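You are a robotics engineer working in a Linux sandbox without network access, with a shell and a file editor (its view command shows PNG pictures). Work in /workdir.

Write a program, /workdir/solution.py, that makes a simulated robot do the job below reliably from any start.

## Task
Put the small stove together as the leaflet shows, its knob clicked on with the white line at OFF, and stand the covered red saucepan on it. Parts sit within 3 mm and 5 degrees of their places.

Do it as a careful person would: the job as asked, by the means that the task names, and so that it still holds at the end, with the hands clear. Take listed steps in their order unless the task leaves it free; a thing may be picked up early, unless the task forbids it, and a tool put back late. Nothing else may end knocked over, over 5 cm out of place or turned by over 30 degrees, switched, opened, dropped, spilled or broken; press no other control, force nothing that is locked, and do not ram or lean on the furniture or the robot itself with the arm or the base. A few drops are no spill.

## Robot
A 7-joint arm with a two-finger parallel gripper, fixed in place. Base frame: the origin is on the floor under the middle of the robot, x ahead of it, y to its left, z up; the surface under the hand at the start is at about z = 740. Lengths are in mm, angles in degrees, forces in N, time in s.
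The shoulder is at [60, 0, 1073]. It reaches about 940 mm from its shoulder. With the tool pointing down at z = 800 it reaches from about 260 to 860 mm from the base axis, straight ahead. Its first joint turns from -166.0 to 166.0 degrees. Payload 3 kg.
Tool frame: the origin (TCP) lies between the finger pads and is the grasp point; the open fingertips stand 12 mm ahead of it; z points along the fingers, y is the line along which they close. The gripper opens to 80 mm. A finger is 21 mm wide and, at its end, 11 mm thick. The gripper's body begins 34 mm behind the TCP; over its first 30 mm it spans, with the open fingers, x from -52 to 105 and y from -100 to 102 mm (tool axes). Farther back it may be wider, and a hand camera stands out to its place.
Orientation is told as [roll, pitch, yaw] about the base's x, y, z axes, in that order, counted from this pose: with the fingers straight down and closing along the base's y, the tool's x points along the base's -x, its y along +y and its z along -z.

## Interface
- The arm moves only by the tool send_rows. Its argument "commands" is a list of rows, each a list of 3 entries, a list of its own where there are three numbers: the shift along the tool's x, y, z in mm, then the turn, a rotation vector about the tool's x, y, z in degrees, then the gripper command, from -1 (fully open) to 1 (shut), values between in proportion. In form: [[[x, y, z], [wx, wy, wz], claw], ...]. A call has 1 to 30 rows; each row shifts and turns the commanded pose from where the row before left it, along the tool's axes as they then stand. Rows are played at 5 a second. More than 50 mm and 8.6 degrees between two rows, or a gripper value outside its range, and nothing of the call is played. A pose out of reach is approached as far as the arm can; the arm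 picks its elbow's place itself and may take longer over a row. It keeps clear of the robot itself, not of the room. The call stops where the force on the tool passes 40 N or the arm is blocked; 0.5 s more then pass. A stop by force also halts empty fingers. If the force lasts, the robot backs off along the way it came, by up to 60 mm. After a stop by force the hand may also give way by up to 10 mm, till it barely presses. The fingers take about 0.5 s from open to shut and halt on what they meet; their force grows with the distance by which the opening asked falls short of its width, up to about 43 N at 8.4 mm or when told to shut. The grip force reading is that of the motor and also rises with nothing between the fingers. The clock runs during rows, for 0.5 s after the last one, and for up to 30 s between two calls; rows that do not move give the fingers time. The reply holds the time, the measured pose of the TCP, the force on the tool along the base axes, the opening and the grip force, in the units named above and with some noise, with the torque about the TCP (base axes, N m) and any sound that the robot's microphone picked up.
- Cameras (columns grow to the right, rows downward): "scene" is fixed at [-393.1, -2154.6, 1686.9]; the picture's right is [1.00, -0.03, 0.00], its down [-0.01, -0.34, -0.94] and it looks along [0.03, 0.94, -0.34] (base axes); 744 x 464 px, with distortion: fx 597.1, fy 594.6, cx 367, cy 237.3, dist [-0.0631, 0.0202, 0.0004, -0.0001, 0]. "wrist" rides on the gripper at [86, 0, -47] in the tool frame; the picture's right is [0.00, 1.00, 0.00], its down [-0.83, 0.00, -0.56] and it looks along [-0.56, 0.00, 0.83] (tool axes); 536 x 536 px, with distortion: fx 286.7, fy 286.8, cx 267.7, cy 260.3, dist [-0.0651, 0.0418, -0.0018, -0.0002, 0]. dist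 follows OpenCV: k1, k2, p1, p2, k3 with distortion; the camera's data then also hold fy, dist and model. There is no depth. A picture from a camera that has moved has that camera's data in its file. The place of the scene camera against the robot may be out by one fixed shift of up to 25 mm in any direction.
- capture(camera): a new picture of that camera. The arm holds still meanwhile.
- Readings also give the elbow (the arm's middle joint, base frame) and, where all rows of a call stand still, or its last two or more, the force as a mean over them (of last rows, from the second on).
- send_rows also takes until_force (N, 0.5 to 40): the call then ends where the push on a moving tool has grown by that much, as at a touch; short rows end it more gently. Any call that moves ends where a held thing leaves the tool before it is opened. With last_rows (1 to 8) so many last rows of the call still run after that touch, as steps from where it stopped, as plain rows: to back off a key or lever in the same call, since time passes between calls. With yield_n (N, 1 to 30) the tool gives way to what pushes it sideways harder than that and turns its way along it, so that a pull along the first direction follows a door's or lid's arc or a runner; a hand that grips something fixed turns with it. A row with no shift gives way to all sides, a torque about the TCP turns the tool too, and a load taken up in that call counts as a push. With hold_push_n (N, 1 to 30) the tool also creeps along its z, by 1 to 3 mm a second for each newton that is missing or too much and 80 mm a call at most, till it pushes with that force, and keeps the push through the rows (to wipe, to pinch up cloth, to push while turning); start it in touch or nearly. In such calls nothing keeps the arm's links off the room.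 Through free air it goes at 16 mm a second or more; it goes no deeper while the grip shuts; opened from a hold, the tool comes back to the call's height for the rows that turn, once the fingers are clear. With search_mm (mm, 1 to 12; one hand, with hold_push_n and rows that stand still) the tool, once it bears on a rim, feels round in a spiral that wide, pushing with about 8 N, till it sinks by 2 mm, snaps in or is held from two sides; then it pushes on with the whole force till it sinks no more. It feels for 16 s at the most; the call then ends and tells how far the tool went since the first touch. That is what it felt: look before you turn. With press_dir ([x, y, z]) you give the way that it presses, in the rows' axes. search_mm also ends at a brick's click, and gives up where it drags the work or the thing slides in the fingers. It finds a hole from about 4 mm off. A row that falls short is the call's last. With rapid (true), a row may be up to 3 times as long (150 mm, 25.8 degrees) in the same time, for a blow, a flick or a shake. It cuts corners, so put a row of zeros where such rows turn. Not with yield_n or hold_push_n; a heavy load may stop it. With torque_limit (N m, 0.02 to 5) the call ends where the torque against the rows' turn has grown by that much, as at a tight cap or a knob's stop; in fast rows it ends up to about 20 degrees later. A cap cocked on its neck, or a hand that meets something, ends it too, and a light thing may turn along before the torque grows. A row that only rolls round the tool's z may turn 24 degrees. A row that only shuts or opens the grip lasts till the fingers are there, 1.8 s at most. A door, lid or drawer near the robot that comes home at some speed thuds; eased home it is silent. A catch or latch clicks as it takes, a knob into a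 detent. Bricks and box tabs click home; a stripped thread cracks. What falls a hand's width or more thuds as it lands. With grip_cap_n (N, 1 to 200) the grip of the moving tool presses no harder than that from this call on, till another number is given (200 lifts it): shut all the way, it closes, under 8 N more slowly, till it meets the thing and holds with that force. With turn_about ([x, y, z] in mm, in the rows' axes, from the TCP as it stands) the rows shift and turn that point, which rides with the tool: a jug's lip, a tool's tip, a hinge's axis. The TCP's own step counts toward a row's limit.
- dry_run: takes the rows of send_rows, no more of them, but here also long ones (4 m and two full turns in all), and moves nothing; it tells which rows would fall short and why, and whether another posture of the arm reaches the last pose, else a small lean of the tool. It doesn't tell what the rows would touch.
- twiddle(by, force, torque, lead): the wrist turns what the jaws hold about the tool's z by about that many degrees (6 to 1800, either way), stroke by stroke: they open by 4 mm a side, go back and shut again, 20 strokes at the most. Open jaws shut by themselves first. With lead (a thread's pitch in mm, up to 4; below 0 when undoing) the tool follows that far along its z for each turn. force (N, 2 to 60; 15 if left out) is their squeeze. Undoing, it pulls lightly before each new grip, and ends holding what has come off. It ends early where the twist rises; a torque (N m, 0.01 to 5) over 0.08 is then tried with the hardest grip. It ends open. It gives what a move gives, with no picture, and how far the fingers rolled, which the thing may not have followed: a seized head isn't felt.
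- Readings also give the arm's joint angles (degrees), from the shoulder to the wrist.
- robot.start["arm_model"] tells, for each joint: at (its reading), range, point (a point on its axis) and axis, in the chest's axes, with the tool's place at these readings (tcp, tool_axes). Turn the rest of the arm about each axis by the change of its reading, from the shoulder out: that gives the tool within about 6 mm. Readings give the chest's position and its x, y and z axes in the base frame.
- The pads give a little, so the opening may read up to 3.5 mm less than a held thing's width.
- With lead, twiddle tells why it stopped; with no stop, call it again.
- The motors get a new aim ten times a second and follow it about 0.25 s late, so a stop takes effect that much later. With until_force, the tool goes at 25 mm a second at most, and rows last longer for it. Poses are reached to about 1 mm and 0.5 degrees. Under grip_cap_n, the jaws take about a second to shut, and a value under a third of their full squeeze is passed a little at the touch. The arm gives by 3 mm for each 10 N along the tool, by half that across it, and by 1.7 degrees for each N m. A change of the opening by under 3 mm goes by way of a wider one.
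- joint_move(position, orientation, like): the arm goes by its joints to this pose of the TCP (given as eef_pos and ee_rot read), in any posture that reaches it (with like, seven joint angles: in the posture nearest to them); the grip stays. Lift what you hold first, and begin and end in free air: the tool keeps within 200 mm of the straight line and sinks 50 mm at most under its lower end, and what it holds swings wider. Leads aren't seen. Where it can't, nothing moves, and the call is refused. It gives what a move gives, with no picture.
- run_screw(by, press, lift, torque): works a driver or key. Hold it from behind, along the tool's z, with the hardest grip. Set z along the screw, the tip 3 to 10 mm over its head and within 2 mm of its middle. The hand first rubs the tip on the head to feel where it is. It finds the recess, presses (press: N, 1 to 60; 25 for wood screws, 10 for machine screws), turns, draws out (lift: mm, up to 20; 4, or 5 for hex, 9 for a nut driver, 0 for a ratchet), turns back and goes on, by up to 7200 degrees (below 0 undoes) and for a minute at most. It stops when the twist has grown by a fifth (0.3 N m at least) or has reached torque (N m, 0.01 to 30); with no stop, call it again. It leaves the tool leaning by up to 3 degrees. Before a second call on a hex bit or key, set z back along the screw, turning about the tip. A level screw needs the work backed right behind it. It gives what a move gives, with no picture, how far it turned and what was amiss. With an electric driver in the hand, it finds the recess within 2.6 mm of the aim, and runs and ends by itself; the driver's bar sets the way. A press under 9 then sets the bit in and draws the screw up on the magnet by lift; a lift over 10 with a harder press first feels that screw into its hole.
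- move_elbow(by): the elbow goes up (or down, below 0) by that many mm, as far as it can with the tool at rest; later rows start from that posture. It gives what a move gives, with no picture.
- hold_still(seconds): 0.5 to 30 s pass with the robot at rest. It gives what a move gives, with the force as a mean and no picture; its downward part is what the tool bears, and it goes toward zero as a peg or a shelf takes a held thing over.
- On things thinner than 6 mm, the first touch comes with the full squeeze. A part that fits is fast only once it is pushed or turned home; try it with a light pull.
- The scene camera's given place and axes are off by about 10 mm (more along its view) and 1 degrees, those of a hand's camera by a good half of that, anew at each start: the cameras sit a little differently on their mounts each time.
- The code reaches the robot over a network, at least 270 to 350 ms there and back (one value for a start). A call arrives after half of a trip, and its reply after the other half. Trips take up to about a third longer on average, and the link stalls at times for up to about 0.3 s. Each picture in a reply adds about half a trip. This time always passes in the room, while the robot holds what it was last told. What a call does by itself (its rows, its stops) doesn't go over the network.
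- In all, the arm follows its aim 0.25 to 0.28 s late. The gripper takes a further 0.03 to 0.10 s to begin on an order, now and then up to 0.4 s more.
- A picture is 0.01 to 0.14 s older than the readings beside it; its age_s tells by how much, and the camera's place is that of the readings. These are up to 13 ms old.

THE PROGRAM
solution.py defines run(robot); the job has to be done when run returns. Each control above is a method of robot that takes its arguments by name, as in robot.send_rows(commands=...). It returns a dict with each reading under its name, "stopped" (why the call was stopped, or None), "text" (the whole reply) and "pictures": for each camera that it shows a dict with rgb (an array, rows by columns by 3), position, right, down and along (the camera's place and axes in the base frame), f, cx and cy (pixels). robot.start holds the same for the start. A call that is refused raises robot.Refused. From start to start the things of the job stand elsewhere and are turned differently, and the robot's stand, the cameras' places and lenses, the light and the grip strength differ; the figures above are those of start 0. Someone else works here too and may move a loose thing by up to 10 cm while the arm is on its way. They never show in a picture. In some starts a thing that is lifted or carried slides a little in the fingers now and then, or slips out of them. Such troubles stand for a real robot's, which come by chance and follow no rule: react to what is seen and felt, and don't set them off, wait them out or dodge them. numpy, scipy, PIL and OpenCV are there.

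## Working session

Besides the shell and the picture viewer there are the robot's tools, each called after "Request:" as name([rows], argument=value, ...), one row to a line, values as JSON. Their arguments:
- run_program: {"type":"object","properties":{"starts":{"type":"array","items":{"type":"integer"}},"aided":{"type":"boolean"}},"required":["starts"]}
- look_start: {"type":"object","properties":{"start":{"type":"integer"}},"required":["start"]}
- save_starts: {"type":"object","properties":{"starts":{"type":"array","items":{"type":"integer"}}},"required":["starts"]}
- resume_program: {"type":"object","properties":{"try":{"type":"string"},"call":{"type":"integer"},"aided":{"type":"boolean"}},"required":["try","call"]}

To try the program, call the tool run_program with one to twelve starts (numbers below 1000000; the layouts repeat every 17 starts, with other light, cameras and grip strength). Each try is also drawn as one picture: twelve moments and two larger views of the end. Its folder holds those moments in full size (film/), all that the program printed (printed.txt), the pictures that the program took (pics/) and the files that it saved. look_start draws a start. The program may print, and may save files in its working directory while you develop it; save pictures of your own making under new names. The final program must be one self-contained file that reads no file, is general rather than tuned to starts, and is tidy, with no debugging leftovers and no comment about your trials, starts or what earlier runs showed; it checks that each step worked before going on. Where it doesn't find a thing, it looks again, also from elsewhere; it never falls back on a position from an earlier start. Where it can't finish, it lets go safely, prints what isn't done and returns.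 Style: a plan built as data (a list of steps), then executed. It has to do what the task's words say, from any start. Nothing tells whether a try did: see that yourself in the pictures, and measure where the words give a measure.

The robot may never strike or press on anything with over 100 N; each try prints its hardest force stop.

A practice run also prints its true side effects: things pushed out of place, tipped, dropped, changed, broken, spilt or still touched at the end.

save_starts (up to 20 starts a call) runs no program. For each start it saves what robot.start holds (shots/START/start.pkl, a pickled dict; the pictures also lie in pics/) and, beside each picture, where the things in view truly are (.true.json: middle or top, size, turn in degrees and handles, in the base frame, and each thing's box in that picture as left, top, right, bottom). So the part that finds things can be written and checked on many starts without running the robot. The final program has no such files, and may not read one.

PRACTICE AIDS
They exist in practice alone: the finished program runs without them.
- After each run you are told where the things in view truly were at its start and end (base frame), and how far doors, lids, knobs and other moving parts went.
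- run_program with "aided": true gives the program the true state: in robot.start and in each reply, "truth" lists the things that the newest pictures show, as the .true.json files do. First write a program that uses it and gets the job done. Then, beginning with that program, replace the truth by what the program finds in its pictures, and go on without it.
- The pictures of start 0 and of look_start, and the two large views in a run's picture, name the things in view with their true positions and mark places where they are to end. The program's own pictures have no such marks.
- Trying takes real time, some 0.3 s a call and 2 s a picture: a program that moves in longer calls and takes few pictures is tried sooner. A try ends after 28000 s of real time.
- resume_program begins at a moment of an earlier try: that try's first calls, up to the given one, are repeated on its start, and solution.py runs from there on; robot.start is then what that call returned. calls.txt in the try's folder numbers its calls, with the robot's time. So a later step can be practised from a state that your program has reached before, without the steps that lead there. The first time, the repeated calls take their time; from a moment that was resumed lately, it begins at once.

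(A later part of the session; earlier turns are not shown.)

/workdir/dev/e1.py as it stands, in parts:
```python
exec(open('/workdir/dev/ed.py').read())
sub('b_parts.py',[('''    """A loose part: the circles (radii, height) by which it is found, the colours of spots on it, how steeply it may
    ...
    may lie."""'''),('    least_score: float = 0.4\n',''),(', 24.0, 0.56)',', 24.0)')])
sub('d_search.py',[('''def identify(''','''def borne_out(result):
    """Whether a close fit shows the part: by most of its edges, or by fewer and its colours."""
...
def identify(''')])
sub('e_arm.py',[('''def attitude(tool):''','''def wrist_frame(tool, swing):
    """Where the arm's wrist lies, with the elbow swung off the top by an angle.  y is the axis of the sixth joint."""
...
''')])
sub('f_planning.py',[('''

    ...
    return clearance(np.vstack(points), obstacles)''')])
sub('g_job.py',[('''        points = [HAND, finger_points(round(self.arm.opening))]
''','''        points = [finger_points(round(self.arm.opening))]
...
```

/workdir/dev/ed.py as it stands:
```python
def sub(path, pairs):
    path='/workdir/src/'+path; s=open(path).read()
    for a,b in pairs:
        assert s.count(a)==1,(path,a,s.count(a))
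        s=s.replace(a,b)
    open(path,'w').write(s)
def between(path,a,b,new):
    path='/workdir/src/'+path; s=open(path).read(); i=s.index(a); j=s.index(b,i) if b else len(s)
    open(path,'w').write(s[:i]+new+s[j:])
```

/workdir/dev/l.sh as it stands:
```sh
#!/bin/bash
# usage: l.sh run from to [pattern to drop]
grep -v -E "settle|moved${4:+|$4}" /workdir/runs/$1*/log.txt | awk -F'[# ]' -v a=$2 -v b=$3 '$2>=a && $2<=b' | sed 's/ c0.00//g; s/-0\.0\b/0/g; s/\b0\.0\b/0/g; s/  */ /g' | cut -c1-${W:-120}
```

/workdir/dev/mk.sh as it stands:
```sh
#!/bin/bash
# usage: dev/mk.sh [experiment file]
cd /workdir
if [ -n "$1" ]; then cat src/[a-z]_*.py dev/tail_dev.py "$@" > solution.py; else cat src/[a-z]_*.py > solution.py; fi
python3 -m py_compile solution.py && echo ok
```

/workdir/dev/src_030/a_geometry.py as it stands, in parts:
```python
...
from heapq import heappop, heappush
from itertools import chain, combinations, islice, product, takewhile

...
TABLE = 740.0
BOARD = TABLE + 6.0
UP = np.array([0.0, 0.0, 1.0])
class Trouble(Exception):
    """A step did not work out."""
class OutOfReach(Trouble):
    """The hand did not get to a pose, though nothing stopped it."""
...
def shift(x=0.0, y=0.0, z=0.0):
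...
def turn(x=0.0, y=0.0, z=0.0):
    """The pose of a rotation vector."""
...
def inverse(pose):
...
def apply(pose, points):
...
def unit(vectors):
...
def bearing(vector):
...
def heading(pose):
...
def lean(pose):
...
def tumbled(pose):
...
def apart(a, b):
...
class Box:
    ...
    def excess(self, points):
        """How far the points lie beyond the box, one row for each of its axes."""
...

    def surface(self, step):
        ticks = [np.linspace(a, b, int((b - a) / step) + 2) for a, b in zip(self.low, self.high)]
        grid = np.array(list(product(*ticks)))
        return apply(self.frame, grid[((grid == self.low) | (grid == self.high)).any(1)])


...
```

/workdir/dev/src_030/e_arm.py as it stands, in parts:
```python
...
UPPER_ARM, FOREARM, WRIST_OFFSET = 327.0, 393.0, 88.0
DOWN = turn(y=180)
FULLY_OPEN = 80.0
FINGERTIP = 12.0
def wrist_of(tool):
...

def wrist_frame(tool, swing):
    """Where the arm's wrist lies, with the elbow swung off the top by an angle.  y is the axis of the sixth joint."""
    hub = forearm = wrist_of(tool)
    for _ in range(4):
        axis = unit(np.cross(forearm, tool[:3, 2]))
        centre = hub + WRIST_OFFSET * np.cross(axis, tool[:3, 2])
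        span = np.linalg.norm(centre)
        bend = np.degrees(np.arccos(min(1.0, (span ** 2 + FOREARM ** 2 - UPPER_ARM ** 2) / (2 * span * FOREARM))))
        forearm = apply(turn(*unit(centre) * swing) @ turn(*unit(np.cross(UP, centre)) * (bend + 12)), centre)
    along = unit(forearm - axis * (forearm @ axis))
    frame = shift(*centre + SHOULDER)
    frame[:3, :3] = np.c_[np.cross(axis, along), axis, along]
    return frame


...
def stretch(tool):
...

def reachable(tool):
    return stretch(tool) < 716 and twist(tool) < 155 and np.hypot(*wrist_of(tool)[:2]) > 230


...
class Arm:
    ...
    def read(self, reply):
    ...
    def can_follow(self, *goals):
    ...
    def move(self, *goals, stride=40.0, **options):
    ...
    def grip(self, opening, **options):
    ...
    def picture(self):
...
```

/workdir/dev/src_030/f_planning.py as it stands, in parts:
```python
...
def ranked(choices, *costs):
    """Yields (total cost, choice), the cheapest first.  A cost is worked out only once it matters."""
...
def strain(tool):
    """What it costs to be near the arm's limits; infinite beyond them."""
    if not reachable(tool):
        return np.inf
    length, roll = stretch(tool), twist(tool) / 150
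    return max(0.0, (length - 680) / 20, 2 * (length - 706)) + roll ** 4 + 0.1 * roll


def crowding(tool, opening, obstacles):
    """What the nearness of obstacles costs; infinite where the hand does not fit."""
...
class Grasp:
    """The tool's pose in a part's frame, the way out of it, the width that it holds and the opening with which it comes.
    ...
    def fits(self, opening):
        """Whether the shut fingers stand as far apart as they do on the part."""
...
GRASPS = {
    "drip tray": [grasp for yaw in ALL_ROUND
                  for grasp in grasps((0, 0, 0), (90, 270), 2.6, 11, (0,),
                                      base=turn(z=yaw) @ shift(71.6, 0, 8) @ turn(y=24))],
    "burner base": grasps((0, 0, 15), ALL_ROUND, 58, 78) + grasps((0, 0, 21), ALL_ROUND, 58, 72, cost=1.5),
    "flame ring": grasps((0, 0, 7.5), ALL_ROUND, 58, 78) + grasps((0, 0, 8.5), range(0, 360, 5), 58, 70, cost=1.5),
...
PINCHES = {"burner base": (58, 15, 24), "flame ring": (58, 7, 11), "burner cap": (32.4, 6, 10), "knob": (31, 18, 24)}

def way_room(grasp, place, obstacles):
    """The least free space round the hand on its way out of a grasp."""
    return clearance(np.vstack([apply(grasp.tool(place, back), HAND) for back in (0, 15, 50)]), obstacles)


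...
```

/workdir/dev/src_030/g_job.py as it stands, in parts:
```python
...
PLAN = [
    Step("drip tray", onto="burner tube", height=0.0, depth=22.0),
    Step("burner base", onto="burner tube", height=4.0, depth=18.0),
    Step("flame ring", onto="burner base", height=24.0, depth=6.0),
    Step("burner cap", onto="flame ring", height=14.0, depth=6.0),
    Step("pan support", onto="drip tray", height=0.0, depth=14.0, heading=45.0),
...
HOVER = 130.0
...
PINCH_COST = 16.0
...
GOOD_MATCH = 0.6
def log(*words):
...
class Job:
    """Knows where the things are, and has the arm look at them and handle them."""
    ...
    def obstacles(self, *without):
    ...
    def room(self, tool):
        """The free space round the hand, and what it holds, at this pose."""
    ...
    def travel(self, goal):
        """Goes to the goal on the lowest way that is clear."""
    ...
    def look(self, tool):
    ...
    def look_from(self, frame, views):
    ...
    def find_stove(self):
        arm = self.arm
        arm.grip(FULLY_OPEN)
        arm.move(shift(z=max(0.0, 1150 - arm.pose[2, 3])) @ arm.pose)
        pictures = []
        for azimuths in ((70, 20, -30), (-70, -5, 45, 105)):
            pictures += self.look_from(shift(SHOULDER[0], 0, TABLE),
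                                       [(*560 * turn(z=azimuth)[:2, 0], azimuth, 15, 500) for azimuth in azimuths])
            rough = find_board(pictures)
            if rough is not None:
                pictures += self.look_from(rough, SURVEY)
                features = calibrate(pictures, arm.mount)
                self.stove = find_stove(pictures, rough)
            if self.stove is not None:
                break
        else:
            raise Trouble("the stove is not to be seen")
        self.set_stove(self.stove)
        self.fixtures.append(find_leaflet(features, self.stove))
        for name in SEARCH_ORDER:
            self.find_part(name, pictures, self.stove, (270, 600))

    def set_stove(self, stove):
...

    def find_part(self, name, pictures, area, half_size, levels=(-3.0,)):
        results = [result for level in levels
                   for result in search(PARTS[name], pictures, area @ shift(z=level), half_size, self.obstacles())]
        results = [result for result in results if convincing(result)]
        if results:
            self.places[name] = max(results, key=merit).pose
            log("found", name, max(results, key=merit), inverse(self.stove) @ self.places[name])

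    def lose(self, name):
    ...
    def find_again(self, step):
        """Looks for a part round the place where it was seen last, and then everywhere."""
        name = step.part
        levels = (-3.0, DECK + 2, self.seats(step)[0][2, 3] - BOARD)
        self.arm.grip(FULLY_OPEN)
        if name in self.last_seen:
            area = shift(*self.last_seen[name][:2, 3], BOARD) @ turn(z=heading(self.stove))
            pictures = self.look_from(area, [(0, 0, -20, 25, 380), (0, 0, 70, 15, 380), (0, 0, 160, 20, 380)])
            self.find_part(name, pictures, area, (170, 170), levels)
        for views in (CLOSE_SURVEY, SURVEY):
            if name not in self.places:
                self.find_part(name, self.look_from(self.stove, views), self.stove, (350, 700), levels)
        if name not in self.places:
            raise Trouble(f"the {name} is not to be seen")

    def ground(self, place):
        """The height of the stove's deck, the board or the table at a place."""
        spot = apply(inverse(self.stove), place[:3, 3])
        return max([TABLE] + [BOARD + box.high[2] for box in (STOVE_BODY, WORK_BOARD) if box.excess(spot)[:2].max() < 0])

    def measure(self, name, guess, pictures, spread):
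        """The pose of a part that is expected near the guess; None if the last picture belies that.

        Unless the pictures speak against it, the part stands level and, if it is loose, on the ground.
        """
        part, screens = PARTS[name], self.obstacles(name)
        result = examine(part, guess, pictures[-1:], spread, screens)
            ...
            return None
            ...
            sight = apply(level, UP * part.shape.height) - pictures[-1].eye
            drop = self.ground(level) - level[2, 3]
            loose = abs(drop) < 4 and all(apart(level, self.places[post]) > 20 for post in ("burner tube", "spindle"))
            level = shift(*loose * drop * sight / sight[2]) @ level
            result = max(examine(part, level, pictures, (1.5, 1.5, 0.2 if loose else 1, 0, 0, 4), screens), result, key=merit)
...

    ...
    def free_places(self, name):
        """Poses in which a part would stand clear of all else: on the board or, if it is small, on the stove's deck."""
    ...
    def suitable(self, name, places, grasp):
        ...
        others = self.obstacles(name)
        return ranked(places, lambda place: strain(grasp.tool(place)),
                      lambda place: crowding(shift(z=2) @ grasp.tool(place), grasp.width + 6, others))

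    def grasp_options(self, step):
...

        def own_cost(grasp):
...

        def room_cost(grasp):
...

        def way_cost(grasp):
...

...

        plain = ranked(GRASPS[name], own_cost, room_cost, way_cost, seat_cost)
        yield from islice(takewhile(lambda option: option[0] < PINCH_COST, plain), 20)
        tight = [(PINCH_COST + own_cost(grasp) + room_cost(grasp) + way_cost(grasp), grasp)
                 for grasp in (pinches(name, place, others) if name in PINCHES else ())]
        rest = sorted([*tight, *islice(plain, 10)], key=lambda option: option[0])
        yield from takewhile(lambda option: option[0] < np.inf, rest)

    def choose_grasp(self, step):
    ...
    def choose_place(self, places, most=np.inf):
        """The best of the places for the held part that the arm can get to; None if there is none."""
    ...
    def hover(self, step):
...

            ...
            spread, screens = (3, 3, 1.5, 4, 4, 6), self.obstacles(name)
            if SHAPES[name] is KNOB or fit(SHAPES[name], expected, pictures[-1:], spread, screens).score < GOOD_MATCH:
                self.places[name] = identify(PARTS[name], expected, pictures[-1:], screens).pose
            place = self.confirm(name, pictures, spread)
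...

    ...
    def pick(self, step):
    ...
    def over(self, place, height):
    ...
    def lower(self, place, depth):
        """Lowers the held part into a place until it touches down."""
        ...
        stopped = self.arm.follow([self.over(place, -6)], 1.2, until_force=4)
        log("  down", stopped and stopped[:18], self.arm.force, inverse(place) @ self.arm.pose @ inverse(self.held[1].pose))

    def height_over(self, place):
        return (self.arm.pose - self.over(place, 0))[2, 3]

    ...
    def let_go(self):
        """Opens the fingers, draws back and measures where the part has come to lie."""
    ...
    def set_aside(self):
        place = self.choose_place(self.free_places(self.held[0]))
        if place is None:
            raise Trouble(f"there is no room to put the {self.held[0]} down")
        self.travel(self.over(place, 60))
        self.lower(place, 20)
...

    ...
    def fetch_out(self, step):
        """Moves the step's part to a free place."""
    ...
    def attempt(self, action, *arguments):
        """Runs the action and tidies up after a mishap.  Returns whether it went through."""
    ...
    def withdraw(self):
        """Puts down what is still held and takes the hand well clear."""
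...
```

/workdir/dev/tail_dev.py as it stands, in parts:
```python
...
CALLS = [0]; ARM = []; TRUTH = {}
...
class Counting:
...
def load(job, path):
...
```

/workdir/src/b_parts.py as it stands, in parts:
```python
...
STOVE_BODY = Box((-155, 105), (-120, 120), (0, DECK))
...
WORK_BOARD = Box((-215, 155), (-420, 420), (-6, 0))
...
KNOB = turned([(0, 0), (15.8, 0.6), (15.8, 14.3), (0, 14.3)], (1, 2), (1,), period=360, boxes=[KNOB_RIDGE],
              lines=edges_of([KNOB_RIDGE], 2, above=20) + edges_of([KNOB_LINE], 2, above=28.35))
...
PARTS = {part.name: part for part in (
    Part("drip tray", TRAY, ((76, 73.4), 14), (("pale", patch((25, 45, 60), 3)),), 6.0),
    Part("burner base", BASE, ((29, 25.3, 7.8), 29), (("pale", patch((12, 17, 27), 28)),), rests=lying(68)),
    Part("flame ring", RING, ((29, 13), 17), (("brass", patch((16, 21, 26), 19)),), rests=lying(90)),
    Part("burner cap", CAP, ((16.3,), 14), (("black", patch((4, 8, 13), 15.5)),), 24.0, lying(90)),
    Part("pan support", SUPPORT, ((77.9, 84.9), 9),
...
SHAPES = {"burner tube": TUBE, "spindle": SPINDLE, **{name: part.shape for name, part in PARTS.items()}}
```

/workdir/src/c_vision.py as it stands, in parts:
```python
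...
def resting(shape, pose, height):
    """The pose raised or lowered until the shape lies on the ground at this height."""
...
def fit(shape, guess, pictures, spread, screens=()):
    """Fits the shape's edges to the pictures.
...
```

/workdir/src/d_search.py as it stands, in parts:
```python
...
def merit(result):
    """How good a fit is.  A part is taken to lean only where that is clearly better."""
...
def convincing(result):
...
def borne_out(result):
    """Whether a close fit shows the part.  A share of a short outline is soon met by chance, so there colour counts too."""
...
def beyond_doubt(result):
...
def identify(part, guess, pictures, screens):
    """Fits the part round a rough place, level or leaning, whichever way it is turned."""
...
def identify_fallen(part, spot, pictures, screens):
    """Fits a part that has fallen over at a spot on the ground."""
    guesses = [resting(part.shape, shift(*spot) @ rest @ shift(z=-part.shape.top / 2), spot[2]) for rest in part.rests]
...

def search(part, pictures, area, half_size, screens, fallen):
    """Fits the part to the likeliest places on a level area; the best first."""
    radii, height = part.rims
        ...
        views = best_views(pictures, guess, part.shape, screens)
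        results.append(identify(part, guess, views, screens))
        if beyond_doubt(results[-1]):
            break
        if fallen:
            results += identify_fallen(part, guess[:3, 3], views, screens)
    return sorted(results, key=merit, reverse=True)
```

```bash
cd /workdir; python3 - <<'E'
exec(open('dev/ed.py').read())
sub('a_geometry.py',[("""    def surface(self, step):
        rims =""","""    @cache
    def surface(self, step):
        rims =""")])
sub('f_planning.py',[
('''def way_room(''','''# The height of the middle of each small part's widest band.
GIRTHS = {"burner base": 25.0, "flame ring": 11.0, "burner cap": 9.7, "knob": 7.3}


def way_room('''),
])
open('src/f_planning.py','a').write('''

def righting_grasps(name, place):
    """Grasps across a small part that has fallen over.  They lean towards its top, so that the hand can turn it back up.

    Just over the ground the hand can lean by 55 degrees with its camera on top, and by 28 with it below.
    A part that lies upside down is first turned onto its side.
    """
    width, middle = 2 * SHAPES[name].radius, apply(place, UP * GIRTHS[name])
    bearings = range(0, 360, 30) if lean(place) > 160 else [bearing(place[:3, 2])]
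    needed = lean(place) - (90 if lean(place) > 150 else 30)
    options = []
    for towards, tilt, lift, (facing, beyond) in product(bearings, range(0, 56, 5), (0, 3.5, 7), ((0, 28), (180, 55))):
        tool = shift(*middle + UP * lift) @ turn(z=towards) @ turn(y=tilt) @ shift(z=FINGERTIP - 5) @ turn(z=facing) @ DOWN
        pose, cost = inverse(place) @ tool, max(0.0, needed - tilt - beyond) * 0.7 + (tilt / 40) ** 2 + lift / 2
        options.append(Grasp(pose, -pose[:3, 2], width, min(FULLY_OPEN, width + 16), cost, firm=False))
    return options


def tipped(name, place, grasp, angle):
    """The place with the part tipped, so that the hand that holds it is nearer to upright by the angle."""
    spot, axis = place[:3, 3], unit(np.cross(UP, grasp.tool(place)[:3, 2]))
    return resting(SHAPES[name], shift(*spot) @ turn(*axis * angle) @ shift(*-spot) @ place, spot[2])
''')
sub('g_job.py',[
('''    def find_part(self, name, pictures, area, half_size, levels=(-3.0,)):
        results = [result for level in levels
                   for result in search(PARTS[name], pictures, area @ shift(z=level), half_size, self.obstacles())]
        results = [result for result in results if convincing(result)]
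        if results:
''','''    def find_part(self, name, pictures, area, half_size, levels=(-3.0,), may_lie=(False,)):
        """Searches level areas for a part that stands or, failing that, lies."""
        results = []
        for lies, level in product(may_lie, levels):
            if not any(map(beyond_doubt, results)):
                results += filter(convincing, search(PARTS[name], pictures, area @ shift(z=level), half_size, self.obstacles(), lies))
        if results:
'''),
('''            self.find_part(name, pictures, area, (170, 170), levels)
''','''            self.find_part(name, pictures, area, (170, 170), levels, (False, True))
'''),
('''self.stove, (350, 700), levels)
        if name not in self.places:
''','''self.stove, (350, 700), levels, (False, True))
        if name in self.places and name in GIRTHS:
            self.look_closely(name)
        if name not in self.places:
'''),
('''    def ground(self, place):''','''    def look_closely(self, name):
        """Tells from near by which way up a small part lies on the ground."""
        part, screens = PARTS[name], self.obstacles(name)
        middle = self.places[name] @ shift(z=part.shape.top / 2)
        spot = np.r_[middle[:2, 3], self.ground(middle)]

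        def gap(pose):
            return apart(pose, resting(part.shape, pose, spot[2]))

        views = [(0, 0, towards, 30, 200) for towards in (-70, 10, 90, 170)] if gap(self.places[name]) < 10 else []
        pictures = self.look_from(shift(*spot) @ turn(z=heading(self.stove)), views)
        if len(pictures) > 1:
            results = [identify(part, self.places[name], pictures, screens), identify(part, shift(*spot), pictures, screens),
                       *identify_fallen(part, spot, pictures, screens)]
            best = max(results, key=lambda result: merit(result) / (1 + (gap(result.pose) / 8) ** 2))
            log("closely", name, len(pictures), best, round(lean(best.pose)), round(gap(best.pose), 1), "upright", results[1], round(gap(results[1].pose), 1))
            self.places[name] = best.pose
            if not borne_out(best):
                self.lose(name)

    def ground(self, place):'''),
('''        return ranked(places, lambda place: strain(grasp.tool(place)),''','''        return ranked(places, lambda place: (lean(place) / 12) ** 2 + strain(grasp.tool(place)),'''),
('''        plain = ranked(GRASPS[name], own_cost, room_cost, way_cost, seat_cost)
        yield from islice(takewhile(lambda option: option[0] < PINCH_COST, plain), 20)
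        tight = [(PINCH_COST + own_cost(grasp) + room_cost(grasp) + way_cost(grasp), grasp)
                 for grasp in (pinches(name, place, others) if name in PINCHES else ())]
        rest = sorted([*tight, *islice(plain, 10)], key=lambda option: option[0])
        yield from takewhile(lambda option: option[0] < np.inf, rest)
''','''        fallen, costly = name in GIRTHS and tumbled(place), []
        choices = righting_grasps(name, place) if fallen else GRASPS[name]
        for cost, grasp in islice(ranked(choices, own_cost, room_cost, way_cost, seat_cost), 30):
            if cost < PINCH_COST or fallen:
                yield cost, grasp
            else:
                costly.append((cost, grasp))
        if name in PINCHES and not fallen:
            costly += [(PINCH_COST + own_cost(grasp) + room_cost(grasp) + way_cost(grasp), grasp)
                       for grasp in pinches(name, place, others)]
        yield from sorted((option for option in costly if option[0] < np.inf), key=lambda option: option[0])
'''),
('''            if SHAPES[name] is KNOB or fit(SHAPES[name], expected, pictures[-1:], spread, screens).score < GOOD_MATCH:
''','''            doubtful = SHAPES[name] is KNOB or fit(SHAPES[name], expected, pictures[-1:], spread, screens).score < GOOD_MATCH
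            if doubtful and not tumbled(expected):
'''),
('''        arm.grip(FULLY_OPEN)
        pictures = [arm.picture(), self.look(grasp.tool(place, HOVER))]
''','''        arm.grip(FULLY_OPEN)
        if lean(place) > PARTS[name].steepest:
            return self.lose(name)
        pictures = [arm.picture(), self.look(grasp.tool(place, HOVER))]
'''),
('''        place = self.choose_place(self.free_places(self.held[0]))
        if place is None:
            raise Trouble(f"there is no room to put the {self.held[0]} down")
''','''        """Puts the held part down at a free place, as upright as the grasp allows."""
        name, grasp = self.held
        slant = lean(grasp.pose @ DOWN)
        angles = [0] if grasp.firm else np.arange(max(0, slant - 60), slant + 1, 5)
        place = self.choose_place([tipped(name, place, grasp, angle) for place in self.free_places(name) for angle in angles])
        if place is None:
            raise Trouble(f"there is no room to put the {name} down")
        log("aside", name, place, round(lean(place)), round(lean(grasp.tool(place) @ DOWN)))
'''),
])
sub('a_geometry.py',[("chain, combinations, islice, product, takewhile","combinations, islice, product")])
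sub('d_search.py',[
('''def search(part, pictures, area, half_size, screens, fallen):
    """Fits the part to the likeliest places on a level area; the best first."""''','''def search(part, pictures, area, half_size, screens, lies):
    """Fits of the part, standing or lying, to the likeliest places on a level area."""'''),
('''        results.append(identify(part, guess, views, screens))
        if beyond_doubt(results[-1]):
            break
        if fallen:
            results += identify_fallen(part, guess[:3, 3], views, screens)
    return sorted(results, key=merit, reverse=True)''','''        results += identify_fallen(part, guess[:3, 3], views, screens) if lies else [identify(part, guess, views, screens)]
        if any(map(beyond_doubt, results)):
            break
    return results'''),
('''    """Fits a part that has fallen over at a spot on the ground."""''','''    """Fits of a part that has fallen over at a spot on the ground."""'''),
])
E
grep -n "chain(" src/*.py; grep -n "found\|stove (" runs/029_start19/log.txt | head -12; grep -n "leaflet" -r dev/tail_dev.py | head -2
```

```text
2:#38 found saucepan [s0.79 c0.73 n1211] (-109.6 -220.0 0.0|0.0 -0.0 -90.0)
3:#38 found lid [s0.87 c0.88 n467] (60.3 -221.9 -0.2|0.2 -0.0 -44.9)
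4:#38 found pan support [s0.68 c0.91 n1784] (116.6 364.5 -0.8|-1.1 3.1 35.6)
5:#38 found drip tray [s0.78 c1.00 n1198] (-142.5 293.1 -0.2|0.3 0.2 -44.9)
6:#38 found burner base [s0.77 c0.97 n545] (102.8 -426.4 -1.1|11.9 4.9 -44.7)
7:#38 found flame ring [s0.60 c0.97 n412] (156.4 -340.6 -0.1|-6.0 14.4 -44.6)
8:#38 found knob [s0.77 c0.77 n261] (-2.5 164.1 0.1|0.0 -0.0 -38.6)
9:#38 found burner cap [s0.95 c0.91 n109] (121.7 159.3 -0.1|-0.0 0.0 -44.9)
12:#65 stove (313.4 410.5 746.0|0.0 0.0 44.9)
28:    pickle.dump(dict(stove=job.stove, leaflet=[(f[0].low, f[0].high, f[1]) for f in job.fixtures[3:]], places=job.places, held=None, error=job.arm.mount.error, claw=job.arm.claw, calls=CALLS[0]), open(f"state_{CALLS[0]}.pkl", "wb"))
33:    job.fixtures = [(box, job.stove) for box in (STOVE_BODY, STOVE_INLET, WORK_BOARD)] + [(Box(*zip(a, b)), p) for a, b, p in d["leaflet"]]
```

```bash
cd /workdir; sed -i 's/if lean(place) > PARTS\[name\].steepest:/if lean(place) > 15:/' src/g_job.py
cat >> dev/tail_dev.py <<'E'
def from_log(job, run):
    import re
    L = open(f"/workdir/runs/{run}/log.txt").read().split("\n")
    P = lambda l: (lambda v: shift(*v[:3]) @ turn(*v[3:]))([float(x) for x in re.findall(r"\(([^()]*\|[^()]*)\)", l)[-1].replace("|", " ").split()])
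    line = [l for l in L if " stove (" in l][0]; stove = P(line); upto = int(line.split()[0][1:])
    job.set_stove(stove); job.fixtures += [(Box((0, 150), (-260, 260), (-60, 300)), stove @ shift(230) @ turn(y=29))]
    for l in L:
        m = re.match(r"#(\d+) found (.*) \[", l)
        if m and int(m[1]) <= upto: job.places[m[2]] = stove @ P(l)
    job.arm.mount.error = pickle.load(open(f"/workdir/runs/{run}/fits.pkl", "rb"))[0]["error"]
    CALLS[0] = upto
E
cat > dev/x6.py <<'E'
TN = {"knob": "stove knob", "burner cap": "burner cap", "flame ring": "brass flame ring", "burner base": "burner base"}
def truth(name):
    t = TRUTH.get(TN[name], {}); return f"{t.get('centre')} tilt {t.get('tilt')}"
def tumble(job, name, spot, hand, height):
    step = [s for s in PLAN if s.part == name][0]; arm = job.arm
    for _ in range(4):
        if job.attempt(job.pick, step): break
    g = job.held[1]
    for k in range(2):
        place = job.choose_place(job.free_places(name)); job.travel(job.over(place, 60)); job.lower(place, 20); job.let_go()
        keep = GRASPS[name]; GRASPS[name] = [x for x in keep if 45 < lean(x.pose @ DOWN) < 47]
        ok = job.attempt(job.pick, step); GRASPS[name] = keep
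        if ok: break
    for yaw in range(0, 360, 20):
        tool = job.stove @ shift(*spot, height) @ turn(z=yaw) @ turn(y=-hand) @ DOWN
        if reachable(tool) and strain(tool) < .6 and job.room(tool) > 8 and arm.can_follow(shift(z=100) @ tool, tool): break
    else: raise Trouble("no pose")
    arm.move(shift(z=100) @ arm.pose); arm.move(shift(z=100) @ tool, tool)
    job.last_seen[name] = arm.pose @ inverse(job.held[1].pose); log("drop", name, round(lean(job.last_seen[name]))); job.held = None
    arm.grip(80); arm.move(shift(z=150) @ tool)
    return step
def right(job, step):
    name = step.part
    for k in range(5):
        def once():
            if name not in job.places: job.find_again(step)
            print(name, "seen", job.places[name][:3, 3].round(), round(lean(job.places[name])), "truth", truth(name))
            if tumbled(job.places[name]): job.fetch_out(step); return
            raise StopIteration
        try: job.attempt(once)
        except StopIteration: return
def run(robot):
    job = Job(Counting(robot)); from_log(job, RUN); job.arm.picture()
    for name, spot, hand, height in JOBS:
        try: right(job, tumble(job, name, spot, hand, height))
        except Trouble as t: print("failed", name, t); job.withdraw()
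    print("cpu", round(time.process_time()))
RUN = "029_start19"
JOBS = [("knob", (-120, 170), 75, 122), ("burner cap", (-20, 200), 75, 122)]
E
sed -n 1,5p dev/full.py > dev/logf.py; dev/mk.sh dev/logf.py dev/x6.py; cat dev/logf.py | tail -2
```

```text
ok
    open("log.txt", "w").write("\n".join(_lines) + "\n")
    if words and str(words[0]).startswith("TROUBLE"): print(line[:130])
```

Request:
resume_program(try="029_start19", call=65, aided=true)

```text
start 19: the program ran to its end; ended at 973 s after 353 calls; force stops 0; side effects: ts knob on the floor; picture: runs/031_start19/film.png
truly, at the start (base frame, mm): small steel stove middle [303.0, 385.0, 794.0], turned -45.0 degrees; drip tray middle [6.0, 517.0, 753.0], turned 30.0 degrees; burner base middle [690.0, 178.0, 759.0], turned 28.0 degrees; brass flame ring middle [667.0, 281.0, 755.0], turned 62.0 degrees; small pan support middle [140.0, 752.0, 777.0], turned -54.0 degrees; red saucepan middle [432.0, 136.0, 787.0], turned -45.0 degrees; red saucepan lid middle [513.0, 296.0, 764.0], turned 135.0 degrees
truly, at the end (base frame, mm): small steel stove middle [303.0, 385.0, 794.0], turned -45.0 degrees; drip tray middle [6.0, 517.0, 753.0], turned 30.0 degrees; burner base middle [690.0, 178.0, 759.0], turned 28.0 degrees; brass flame ring middle [667.0, 281.0, 755.0], turned 62.0 degrees; burner cap middle [173.0, 369.0, 829.0], turned 95.0 degrees; small pan support middle [140.0, 752.0, 777.0], turned -54.0 degrees; red saucepan middle [432.0, 136.0, 787.0], turned -45.0 degrees; red saucepan lid middle [513.0, 296.0, 764.0], turned 135.0 degrees; stove knob middle [-295.0, 396.0, 16.0], turned 46.0 degrees; white work board middle [293.0, 389.0, 743.0], turned -45.0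 degrees; leaflet middle [518.0, 641.0, 873.0], turned -47.0 degrees
knob seen [248. -10. 842.] 133 truth [-295.0, 396.0, 16.0] tilt 90
#161 TROUBLE the knob is not where it was
knob seen [172. -91. 762.] 123 truth [-295.0, 396.0, 16.0] tilt 90
#177 TROUBLE the knob is not where it was
knob seen [362. -12. 837.] 90 truth [-295.0, 396.0, 16.0] tilt 90
#225 TROUBLE the knob is not where it was
knob seen [249. -10. 842.] 133 truth [-295.0, 396.0, 16.0] tilt 90
#278 TROUBLE the knob is not where it was
knob seen [172. -93. 763.] 123 truth [-295.0, 396.0, 16.0] tilt 90
#294 TROUBLE the knob is not where it was
burner cap seen [172. 545. 762.] 179 truth [172.0, 545.0, 754.0] tilt 180
burner cap seen [172. 369. 821.] 0 truth [173.0, 369.0, 829.0] tilt 0
cpu 655
```

```bash
cd /workdir; W=135 dev/l.sh 031_start19 108 140 'settle|dry' | head -20; echo ...; W=135 dev/l.sh 031_start19 340 500 'settle|dry' | tail -24
```

```text
#112 drop knob 121
...
#340 drop burner cap 121
#353 found burner cap [s0.92 c1.00 n91] (-5.0 195.6 -2.7|0 0 -44.9)
#366 closely burner cap 4 [s0.89 c1.00 n255] 179 0.4 upright [s0.88 c1.00 n236] 2.9
#368 grasp burner cap 31.16 (166.5 545.5 764.2|-76.1 0 163.1) 32.4 False
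#370 measure burner cap 1 [s0.82 c0.17 n44] (-0.2 0.1 -0.3|-0.2 0.1 0) 178.9
#372 measure burner cap 2 [s0.81 c0.19 n114] (-0.2 -0.2 -0.8|-0.4 0 0) 179.2
#375 at grasp None (0.2 -0.5 -0.1|0 0 -0.1)
#376 measure burner cap 3 [s0.72 c0.25 n229] (0.1 -0.1 0.1|-0.2 0.6 0) 178.8
#377 gripped 31.2 [-0.3 0.6 -0.1] (-0.2 -0.1 -0.1|0 0 0)
#380 held burner cap [s0.92 c0.44 n83] (0.1 -0.8 -0.2|0 0 0)
#386 aside burner cap (167.0 384.6 836.1|-53.4 67.5 61.3) 81 50
#389 held burner cap [s0.95 c0.99 n85] (0 -0.8 0.5|0 0 0)
#391 down None [-0.4 -0.1 -1.1] (-19.0 -0.8 3.0|0 -0.2 0.2)
#405 found burner cap [s0.93 c0.97 n112] (-128.7 70.4 75.3|0 0 -44.9)
#418 closely burner cap 4 [s0.93 c0.96 n244] 0 0.3 upright [s0.93 c0.96 n244] 0.3
```

```bash
cd /workdir; grep -E "^#(38[6-9]|39[0-5]) " runs/031_start19/arm.txt | cut -c1-330; W=135 dev/l.sh 031_start19 113 300 'settle|dry' | head -24
```

```text
#387 24r [166.9, 381.5, 900.6] [-1.9, -49.7, 78.4] F[-1.2, 0.3, -0.7] w31.2 q[16.1, -18.4, 66.9, 160.4, 163.5, 23.7, -149.8] 
#388 7r [167.3, 382.1, 866.5] [-1.8, -49.8, 78.4] F[0.2, -0.4, 0.5] w31.2 q[-4.2, -27.5, 92.2, 161.2, 163.4, 32.4, -138.7] 
#390 1r [167.7, 381.4, 867.4] [-1.5, -50.2, 78.1] F[-0.2, -0.1, -0.2] w31.2 q[-3.8, -27.6, 91.7, 161.6, 163.4, 33.2, -138.7] 
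#391 27r [168.4, 380.9, 860.5] [-1.5, -50.2, 78.1] F[-0.4, -0.1, -1.1] w31.2 q[-6.2, -29.6, 95.0, 161.7, 163.7, 34.8, -136.8] 
#392 1r [168.4, 380.9, 860.5] [-1.5, -50.2, 78.1] F[-0.3, -0.2, 0.4] w42.1 q[-6.2, -29.6, 95.0, 161.7, 163.7, 34.8, -136.8] 
#393 6r [164.0, 362.2, 876.4] [-1.5, -50.2, 78.1] F[0.7, -1.0, -0.1] w42.0 q[5.9, -28.5, 83.4, 165.2, 162.6, 32.3, -137.1] 
#394 6r [163.1, 362.0, 907.0] [-1.5, -50.2, 78.1] F[-0.5, 0.6, 0.7] w42.0 q[17.7, -31.0, 72.2, 165.9, 156.4, 27.6, -130.7] 
#395 1r [163.1, 362.0, 906.9] [-1.5, -50.2, 78.1] F[0.4, 0.1, 0.7] w79.6 q[17.7, -31.0, 72.2, 165.9, 156.4, 27.7, -130.7] 
#155 found knob [s0.43 c1.00 n67] (-343.2 -252.3 96.4|124.3 53.0 21.8)
#157 grasp knob 14.34 (259.1 -10.5 841.9|76.1 0 163.1) 31.6 False
#159 measure knob 1 [s0.37 c0.83 n104] (0.2 0.4 2.0|4.2 0.2 0) 137.5
#161 measure knob last only [s0.11 n215] (-2.4 0.9 -0.3|-1.4 -0.1 -1.0)
#161 TROUBLE the knob is not where it was
#168 found knob [s0.39 c1.00 n60] (-454.8 -255.4 16.3|127.9 21.9 44.4)
#174 grasp knob 26.73 (182.9 -90.6 762.8|-1.8 50.0 3.9) 31.6 False
#177 measure knob last only [s0.14 c0.12 n112] (4.9 -1.8 0.3|0.8 -0.4 0.4)
#177 TROUBLE the knob is not where it was
#188 unwound [-14.3, -18.6, 7.0, 131.1, 2.7, 67.9, -2.2]
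#201 unwound [95.7, -19.2, 4.1, 131.6, 1.9, 67.3, -1.3]
#221 found knob [s0.48 c1.00 n48] (-264.0 -333.6 90.8|18.2 -95.0 63.0)
#223 grasp knob 12.13 (362.9 -20.6 843.6|8.4 -7.5 96.3) 31.6 False
#225 measure knob last only [s0.07 n139] (1.0 3.0 0.2|0.2 0.1 0.1)
#225 TROUBLE the knob is not where it was
#241 unwound [-12.0, -19.3, 4.9, 131.9, 2.1, 66.9, -1.8]
#254 unwound [95.5, -18.9, 4.6, 131.4, 1.5, 67.7, -1.3]
#274 found knob [s0.45 c1.00 n68] (-342.4 -252.6 96.3|123.4 54.7 21.4)
#276 grasp knob 14.34 (259.9 -10.1 841.8|-76.0 -0.2 -162.9) 31.6 False
#278 measure knob last only [s0.25 c0.66 n150] (0.2 0.6 2.0|4.5 -0.2 0)
#278 TROUBLE the knob is not where it was
#285 found knob [s0.39 c1.00 n62] (-455.5 -257.3 16.6|114.6 50.1 26.6)
#291 grasp knob 26.23 (183.9 -93.0 763.2|-0.7 50.0 1.4) 31.6 False
#294 measure knob last only [s0.17 c0.18 n110] (4.0 0.7 -0.1|3.4 0.4 0.4)
```

```bash
cd /workdir; cat > dev/t52.py <<'E'
exec(open('/workdir/dev/lib.py').read())
import re
def wrist_bend(tool):
    wrist, span = wrist_of(tool), stretch(tool)
    outward = unit(wrist * [1, 1, 0])
    elbow = np.degrees(np.arccos(min(1.0, (span ** 2 + FOREARM ** 2 - UPPER_ARM ** 2) / (2 * span * FOREARM))))
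    return bearing([tool[:3, 2] @ outward, -tool[2, 2]]) - bearing([wrist @ outward, -wrist[2]]) - elbow - 12
R=[]
for f in glob.glob('/workdir/runs/0[23]*/arm.txt'):
    for l in open(f):
        m=re.match(r'#(\d+) \d+r (\[.*?\]) (\[.*?\]) F.* q(\[.*?\])',l)
        if not m: continue
        p,e,q=(eval(m[i]) for i in (2,3,4)); t=shift(*p); t[:3,:3]=Rotation.from_euler('xyz',e,degrees=True).as_matrix()@DOWN[:3,:3]
        R.append([wrist_bend(t),q[5],q[4],q[2],q[3],lean(t@DOWN),np.hypot(*wrist_of(t)[:2])])
R=np.array(R); print(len(R))
for lo in range(-60,100,10):
    s=R[(R[:,0]>=lo)&(R[:,0]<lo+10)]
    if len(s): print(lo,len(s),'q6',np.percentile(s[:,1],[0,50,100]),'|q5|',np.percentile(abs(s[:,2]),[50,90,100]),'|q3|',np.percentile(abs(s[:,3]),[50,90,100]),'q4max',s[:,4].max(),'r',s[:,6].min().round())
E
python3 dev/t52.py
```

```text
8195
-50 5 q6 [32.3 33.2 34.8] |q5| [163.4 163.7 163.7] |q3| [92.2 95.  95. ] q4max 165.2 r 218.0
-40 4 q6 [23.7  27.65 27.7 ] |q5| [156.4  161.37 163.5 ] |q3| [72.2 72.2 72.2] q4max 165.9 r 217.0
-30 2 q6 [15.   15.15 15.3 ] |q5| [129.35 129.87 130.  ] |q3| [36.15 36.35 36.4 ] q4max 145.3 r 336.0
-20 17 q6 [14.8 22.3 27.6] |q5| [114.1 123.2 124.7] |q3| [39.1 43.  43.4] q4max 152.9 r 323.0
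-10 80 q6 [-20.6  17.7  40.5] |q5| [ 94.75 108.5  143.7 ] |q3| [ 12.75  45.3  114.8 ] q4max 166.3 r 276.0
0 297 q6 [-6.5  6.4 37.4] |q5| [54.8  84.94 91.8 ] |q3| [ 11.2   50.58 160.1 ] q4max 173.9 r 277.0
10 453 q6 [ 5.6 15.2 36.3] |q5| [20.1  63.68 74.5 ] |q3| [ 13.5   37.32 125.7 ] q4max 173.5 r 276.0
20 687 q6 [17.8 28.  68.8] |q5| [13.7 48.9 81.2] |q3| [16.5  34.84 90.8 ] q4max 171.6 r 282.0
30 1499 q6 [28.9 37.5 69.7] |q5| [ 7.6  35.34 76.9 ] |q3| [ 15.6   34.32 107.2 ] q4max 166.5 r 300.0
40 2159 q6 [39.1 47.7 89.7] |q5| [ 9.6  33.12 64.7 ] |q3| [16.5 38.3 78.4] q4max 173.9 r 199.0
50 1797 q6 [48.8 57.4 80.3] |q5| [12.8  43.24 70.  ] |q3| [ 19.2   43.64 117.1 ] q4max 168.5 r 294.0
60 678 q6 [60.4 68.7 86.9] |q5| [15.5  39.43 61.6 ] |q3| [ 21.3   48.38 136.3 ] q4max 171.4 r 233.0
70 227 q6 [71.5 78.9 91.6] |q5| [16.4  32.34 46.5 ] |q3| [16.7 36.6 65.1] q4max 152.4 r 377.0
80 219 q6 [ 82.9  93.4 105.6] |q5| [ 2.2  24.66 39.2 ] |q3| [13.6 39.2 79. ] q4max 158.7 r 306.0
90 52 q6 [ 93.7 102.1 106.8] |q5| [25.65 32.16 43.3 ] |q3| [21.65 39.73 54.3 ] q4max 91.2 r 667.0
```

```bash
cd /workdir; python3 - <<'E'
exec(open('dev/ed.py').read())
sub('e_arm.py',[
('''def wrist_frame(tool, swing):''','''def forearm_dip(span):
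    """How much more steeply the forearm points down than the line from the shoulder to a wrist this far off."""
    return 12 + np.degrees(np.arccos(min(1.0, (span ** 2 + FOREARM ** 2 - UPPER_ARM ** 2) / (2 * span * FOREARM))))


def wrist_frame(tool, swing):'''),
('''        span = np.linalg.norm(centre)
        bend = np.degrees(np.arccos(min(1.0, (span ** 2 + FOREARM ** 2 - UPPER_ARM ** 2) / (2 * span * FOREARM))))
        forearm = apply(turn(*unit(centre) * swing) @ turn(*unit(np.cross(UP, centre)) * (bend + 12)), centre)
''','''        dip = forearm_dip(np.linalg.norm(centre))
        forearm = apply(turn(*unit(centre) * swing) @ turn(*unit(np.cross(UP, centre)) * dip), centre)
'''),
('''def reachable(tool):''','''def wrist_bend(tool):
    """How much more steeply the tool points down than the forearm.  Below zero the wrist flips over."""
    wrist = wrist_of(tool)
    outward = unit(wrist * [1, 1, 0])
    return bearing([tool[:3, 2] @ outward, -tool[2, 2]]) - bearing([wrist @ outward, -wrist[2]]) - forearm_dip(stretch(tool))


def reachable(tool):'''),
])
sub('f_planning.py',[("+ roll ** 4 + 0.1 * roll","+ roll ** 4 + 0.1 * roll + max(0.0, -5 - wrist_bend(tool))")])
between('g_job.py','    def ground(self, place):','    def measure(','''    def ground(self, points):
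        """The height of the stove's deck, the board or the table under the points."""
        local = apply(inverse(self.stove), points)
        return np.max([np.where(box.excess(local)[:2].max(0) < 0, BOARD + box.high[2], TABLE)
                       for box in (STOVE_BODY, WORK_BOARD)], axis=0)

    def gap(self, name, place):
        """How far a part at this place would hover over the ground, or be sunk into it."""
        points = apply(place, SHAPES[name].surface(3.0))
        return abs((points[:, 2] - np.minimum(self.ground(points), self.ground(place[:3, 3]) + 6)).min())

''')
between('g_job.py','    def look_closely(self, name):','    def ground(','''    def look_closely(self, name):
        """Tells from near by which way up a small part lies on the ground."""
        part, place, screens = PARTS[name], self.places[name], self.obstacles(name)
        spot = apply(place, UP * part.shape.top / 2)
        spot[2] = self.ground(spot)
        pictures = self.look_from(shift(*spot) @ turn(z=heading(self.stove)),
                                  [(0, 0, towards, 30, 200) for towards in (-70, 10, 90, 170)])
        if len(pictures) > 1:
            results = [identify(part, guess, pictures, screens) for guess in (shift(*spot), place)]
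            results += identify_fallen(part, spot, pictures, screens)
            best = max(results, key=lambda result: merit(result) / (1 + (self.gap(name, result.pose) / 4) ** 2))
            log("closely", name, len(pictures), best, round(lean(best.pose)), round(self.gap(name, best.pose), 1), "upright", results[0], round(self.gap(name, results[0].pose), 1))
            self.places[name] = best.pose
            if not borne_out(best):
                self.lose(name)

''')
sub('g_job.py',[
("self.ground(level) - level[2, 3]","self.ground(level[:3, 3]) - level[2, 3]"),
('''                results += filter(convincing, search(PARTS[name], pictures, area @ shift(z=level), half_size, self.obstacles(), lies))
''','''                fits = search(PARTS[name], pictures, area @ shift(z=level), half_size, self.obstacles(), lies)
                results += [result for result in fits
                            if convincing(result) and (self.over_burner(result.pose) or self.gap(name, result.pose) < 16)]
'''),
("        if name in self.places and name in GIRTHS:\n","        if name in GIRTHS and name in self.places and not self.on_post(self.places[name]):\n"),
('''            loose = abs(drop) < 4 and all(apart(level, self.places[post]) > 20 for post in ("burner tube", "spindle"))
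''','''            loose = abs(drop) < 4 and not self.on_post(level)
'''),
('''    def measure(self''','''    def on_post(self, place):
        return any(np.hypot(*(place - self.places[post])[:2, 3]) < 20 for post in ("burner tube", "spindle"))

    def measure(self'''),
("(self.over_burner(result.pose) or","(self.on_post(result.pose) or"),
('''        log("  down", stopped and stopped[:18], self.arm.force, inverse(place) @ self.arm.pose @ inverse(self.held[1].pose))
''','''        log("  down", stopped and stopped[:18], self.arm.force, inverse(place) @ self.arm.pose @ inverse(self.held[1].pose))
        if not stopped and self.height_over(place) > 2:
            raise OutOfReach("the arm fell short of a place")
'''),
])
E
python3 - <<'E'
import re
s=open('/workdir/dev/x6.py').read()
s=re.sub(r'JOBS = .*','JOBS = [("knob", (-100, 170), 56, 100), ("flame ring", (-100, -60-400), 75, 122), ("burner base", (40, -340), 40, 75)]',s)
open('/workdir/dev/x6.py','w').write(s)
E
cd /workdir; grep -n "def lower" -A10 src/g_job.py
```

```text
461:    def lower(self, place, depth):
462-        """Lowers the held part into a place until it touches down."""
463-        self.arm.move(self.over(place, depth + 6), stride=5.0, until_force=6)
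464-        self.look_at_held(strict=False)
465-        self.arm.settle(self.over(place, depth + 6))
466-        stopped = self.arm.follow([self.over(place, -6)], 1.2, until_force=4)
467-        log("  down", stopped and stopped[:18], self.arm.force, inverse(place) @ self.arm.pose @ inverse(self.held[1].pose))
468-        if not stopped and self.height_over(place) > 2:
469-            raise OutOfReach("the arm fell short of a place")
470-
471-    def height_over(self, place):
```

```bash
cd /workdir; python3 - <<'E'
exec(open('dev/ed.py').read())
sub('g_job.py',[('''< 20 for post in ("burner tube", "spindle"))''','''< reach for post, reach in (("burner tube", 40), ("spindle", 15)))''')])
s=open('dev/x6.py').read()
a=s.index('def tumble'); b=s.index('def right')
s=s[:a]+'''def tip_to(job, step, target):
    name = step.part; place = job.places[name]; arm = job.arm; others = job.obstacles(name); shape = SHAPES[name]
    width, middle = 2 * shape.radius, apply(place, UP * GIRTHS[name]); best = []
    spots = [p for p in job.free_places(name) if p[2, 3] < 760]
    for towards, tilt, lift, facing in product(range(0, 360, 45) if lean(place) < 40 else [bearing(place[:3, 2])], range(-55, 20, 5), (0, 3.5, 7), (0, 180)):
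        tool = shift(*middle + UP * lift) @ turn(z=towards) @ turn(y=tilt) @ shift(z=7) @ turn(z=facing) @ DOWN
        pose = inverse(place) @ tool; g = Grasp(pose, -pose[:3, 2], width, min(80, width + 16), 0, firm=False)
        end = tilt + target - lean(place)
        if not -5 < end < (55 if facing else 28): continue
        c = strain(tool) + crowding(tool, g.opening, others)
        if c < 30: best.append((c + (end / 25) ** 2, g, turn(z=towards) @ turn(y=target - lean(place)) @ turn(z=-towards) @ shift(*-place[:3, 3]) @ place))
    for c, g, R in sorted(best, key=lambda b: b[0])[:25]:
        opts = [(strain(g.tool(p)) + crowding(g.tool(p), width + 6, others), p) for p in (resting(shape, s @ R @ shift(z=-GIRTHS[name]), 746) for s in spots)]
        k, goal = min(opts, key=lambda o: o[0])
        if k < 30 and arm.can_follow(g.tool(place, HOVER), g.tool(place)): break
    else: raise Trouble("cannot tip")
    job.choose_grasp = lambda step: g
    try: job.pick(step)
    finally: del job.choose_grasp
    job.travel(job.over(goal, 60)); job.lower(goal, 20); job.let_go(); log("tipped", name, target)
    job.find_again(step); print(name, "tipped to", target, "seen", round(lean(job.places[name])), truth(name))
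def tumble(job, name, *targets):
    step = [s for s in PLAN if s.part == name][0]
    for _ in range(3):
        if job.attempt(job.fetch_out, step): break
    for t in targets:
        for _ in range(3):
            if name not in job.places: job.find_again(step)
            if job.attempt(tip_to, job, step, t): break
    return step
'''+s[b:]
s=s.replace("for name, spot, hand, height in JOBS:","for name, *targets in JOBS:").replace("tumble(job, name, spot, hand, height)","tumble(job, name, *targets)")
import re
s=re.sub(r'JOBS = .*','JOBS = [("knob", 72, 135), ("burner base", 62), ("flame ring", 72, 150)]',s)
open('dev/x6.py','w').write(s)
E
dev/mk.sh dev/logf.py dev/x6.py
```

```text
ok
```

Request:
resume_program(try="029_start19", call=65, aided=true)

```text
start 19: the program ran to its end; ended at 746 s after 271 calls; force stops 0; side effects: none; picture: runs/032_start19/film.png
truly, at the start (base frame, mm): small steel stove middle [303.0, 385.0, 794.0], turned -45.0 degrees; drip tray middle [6.0, 517.0, 753.0], turned 30.0 degrees; burner base middle [690.0, 178.0, 759.0], turned 28.0 degrees; brass flame ring middle [667.0, 281.0, 755.0], turned 62.0 degrees; small pan support middle [140.0, 752.0, 777.0], turned -54.0 degrees; red saucepan middle [432.0, 136.0, 787.0], turned -45.0 degrees; red saucepan lid middle [513.0, 296.0, 764.0], turned 135.0 degrees
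truly, at the end (base frame, mm): small steel stove middle [303.0, 385.0, 794.0], turned -45.0 degrees; drip tray middle [6.0, 517.0, 753.0], turned 30.0 degrees; burner base middle [169.0, 383.0, 836.0], turned 71.0 degrees; brass flame ring middle [618.0, 238.0, 756.0], turned -61.0 degrees; small pan support middle [140.0, 752.0, 777.0], turned -54.0 degrees; red saucepan middle [432.0, 136.0, 787.0], turned -45.0 degrees; red saucepan lid middle [513.0, 296.0, 764.0], turned 135.0 degrees; yellow napkin middle [787.0, 379.0, 754.0]; green cloth box middle [830.0, 143.0, 582.0], turned -45.0 degrees; white work board middle [293.0, 389.0, 743.0], turned -45.0 degrees; leaflet middle [518.0, 641.0, 873.0], turned -47.0 degrees
#104 TROUBLE the arm was stopped: stopped in row 2: the force on the tool changed by as much as was asked; the commanded pose now 
#118 TROUBLE the hand has no room at the knob
#129 TROUBLE the knob is not where it was
#153 TROUBLE cannot tip
#156 TROUBLE cannot tip
#157 TROUBLE cannot tip
knob seen [172. 524. 746.] 0 truth [172.0, 524.0, 760.0] tilt 0
burner base tipped to 62 seen 68 [129.0, 615.0, 771.0] tilt 68
burner base seen [121. 628. 766.] 68 truth [129.0, 615.0, 771.0] tilt 68
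burner base seen [168. 383. 821.] 0 truth [169.0, 383.0, 836.0] tilt 0
flame ring tipped to 72 seen 0 [618.0, 238.0, 756.0] tilt 0
#333 TROUBLE cannot tip
#334 TROUBLE cannot tip
#335 TROUBLE cannot tip
flame ring seen [618. 238. 746.] 0 truth [618.0, 238.0, 756.0] tilt 0
cpu 131
```

```bash
cd /workdir; W=125 dev/l.sh 032_start19 90 153 'settle|dry' | head -40; echo; W=125 dev/l.sh 032_start19 190 270 'settle|dry|measure' | head -40
```

```text
#92 measure knob 2 [s0.75 c0.84 n301] (-0.1 0.1 -0.3|0 0 0.3) 0
#96 measure knob 1 [s0.59 c0.10 n98] (0.6 -0.3 0.1|-0.9 -1.9 -5.0) 2.1
#98 measure knob 2 [s0.61 c0.20 n223] (0.8 -0.3 0.1|-1.1 -2.9 -0.1) 3.1
#100 measure knob 3 [s0.59 c0.20 n300] (0.5 0.6 -1.5|1.9 -2.5 1.6) 0
#102 measure knob 4 [s0.61 c0.35 n469] (-0.6 -0.6 0.4|-2.1 3.0 -0.1) 3.7
#104 TROUBLE the arm was stopped: stopped in row 2: the force on the tool changed by as much as was asked; the commanded pose
#112 measure knob 1 [s0.65 c0.31 n119] (0 -0.1 -1.6|0 0 0.4) 0
#114 measure knob 2 [s0.64 c0.18 n244] (-0.1 -0.2 -1.6|0 0 -0.2) 0
#116 measure knob 3 [s0.69 n359] (-0.3 -0.1 -1.7|0 0 13.1) 0
#118 measure knob 4 [s0.59 c0.27 n488] (0.3 0 -1.4|0 0 -4.9) 0
#118 TROUBLE the hand has no room at the knob
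#123 measure knob 1 [s0.68 c0.20 n108] (0.4 0.1 0.2|0.5 -1.1 -0.7) 1.2
#125 measure knob 2 [s0.63 c0.17 n207] (-0.1 -0.2 -1.9|0 0 -8.5) 0
#127 measure knob 3 [s0.62 c0.20 n312] (-0.1 -0.4 -1.8|0 0 -1.4) 0
#129 measure knob last only [s0.53 c0.26 n137] (0.2 -0.6 0|-2.1 -0.3 -2.0)
#129 TROUBLE the knob is not where it was
#140 found knob [s0.74 c0.96 n235] (-20.2 180.6 0.1|-0.2 0 -31.7)
#153 closely knob 4 [s0.71 c0.95 n578] 0 0 upright [s0.71 c0.95 n578] 0
#153 TROUBLE cannot tip

#196 at grasp None (0.2 -0.4 0.3|0.3 -0.2 -0.1)
#198 gripped 57.0 [1.1 -0.3 -0.1] (-0.1 0 -0.1|0 0 0)
#201 held burner base [s0.82 c0.90 n349] (0.6 -0.1 0.2|-0.1 0 0)
#204 held burner base [s0.73 c0.72 n349] (0.5 0.1 0.1|0.2 0.1 0)
#206 down stopped in row 24: [0.6 0.3 -0.2] (0.4 -0.3 -1.4|-0.2 0.1 -0.2)
#210 tipped burner base 62
#220 found burner base [s0.67 c0.86 n509] (17.4 289.3 19.9|67.8 -8.8 -13.1)
#233 closely burner base 4 [s0.62 c0.66 n1265] 68 0.2 upright [s0.14 c0.71 n1195] 0.6
#235 grasp burner base 12.02 (133.1 607.3 782.0|5.2 -3.0 120.0) 58.0 False
#242 at grasp None (0.8 0.3 0.2|-0.1 -0.3 0.1)
#244 gripped 57.1 [0.1 0.3 0.1] (-0.7 -0.2 -0.1|-0.1 0.4 0)
#247 held burner base [s0.76 c0.69 n331] (-0.1 -0.3 -0.1|-0.2 -0.1 0)
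#248 aside burner base (167.0 384.6 822.1|2.7 1.1 44.9) 3 60
#251 held burner base [s0.84 c0.99 n331] (-0.1 -0.3 -0.1|-0.2 -0.1 0)
#253 down stopped in row 25: [-0.7 0.6 -0.4] (0.3 -1.0 0.3|-0.1 -0.1 0)
#262 grasp flame ring 0 (668.2 283.3 764.7|-2.8 15.9 69.6) 58 True
#270 at grasp None (-0.7 -0.5 0.2|0.1 0 0.1)
```

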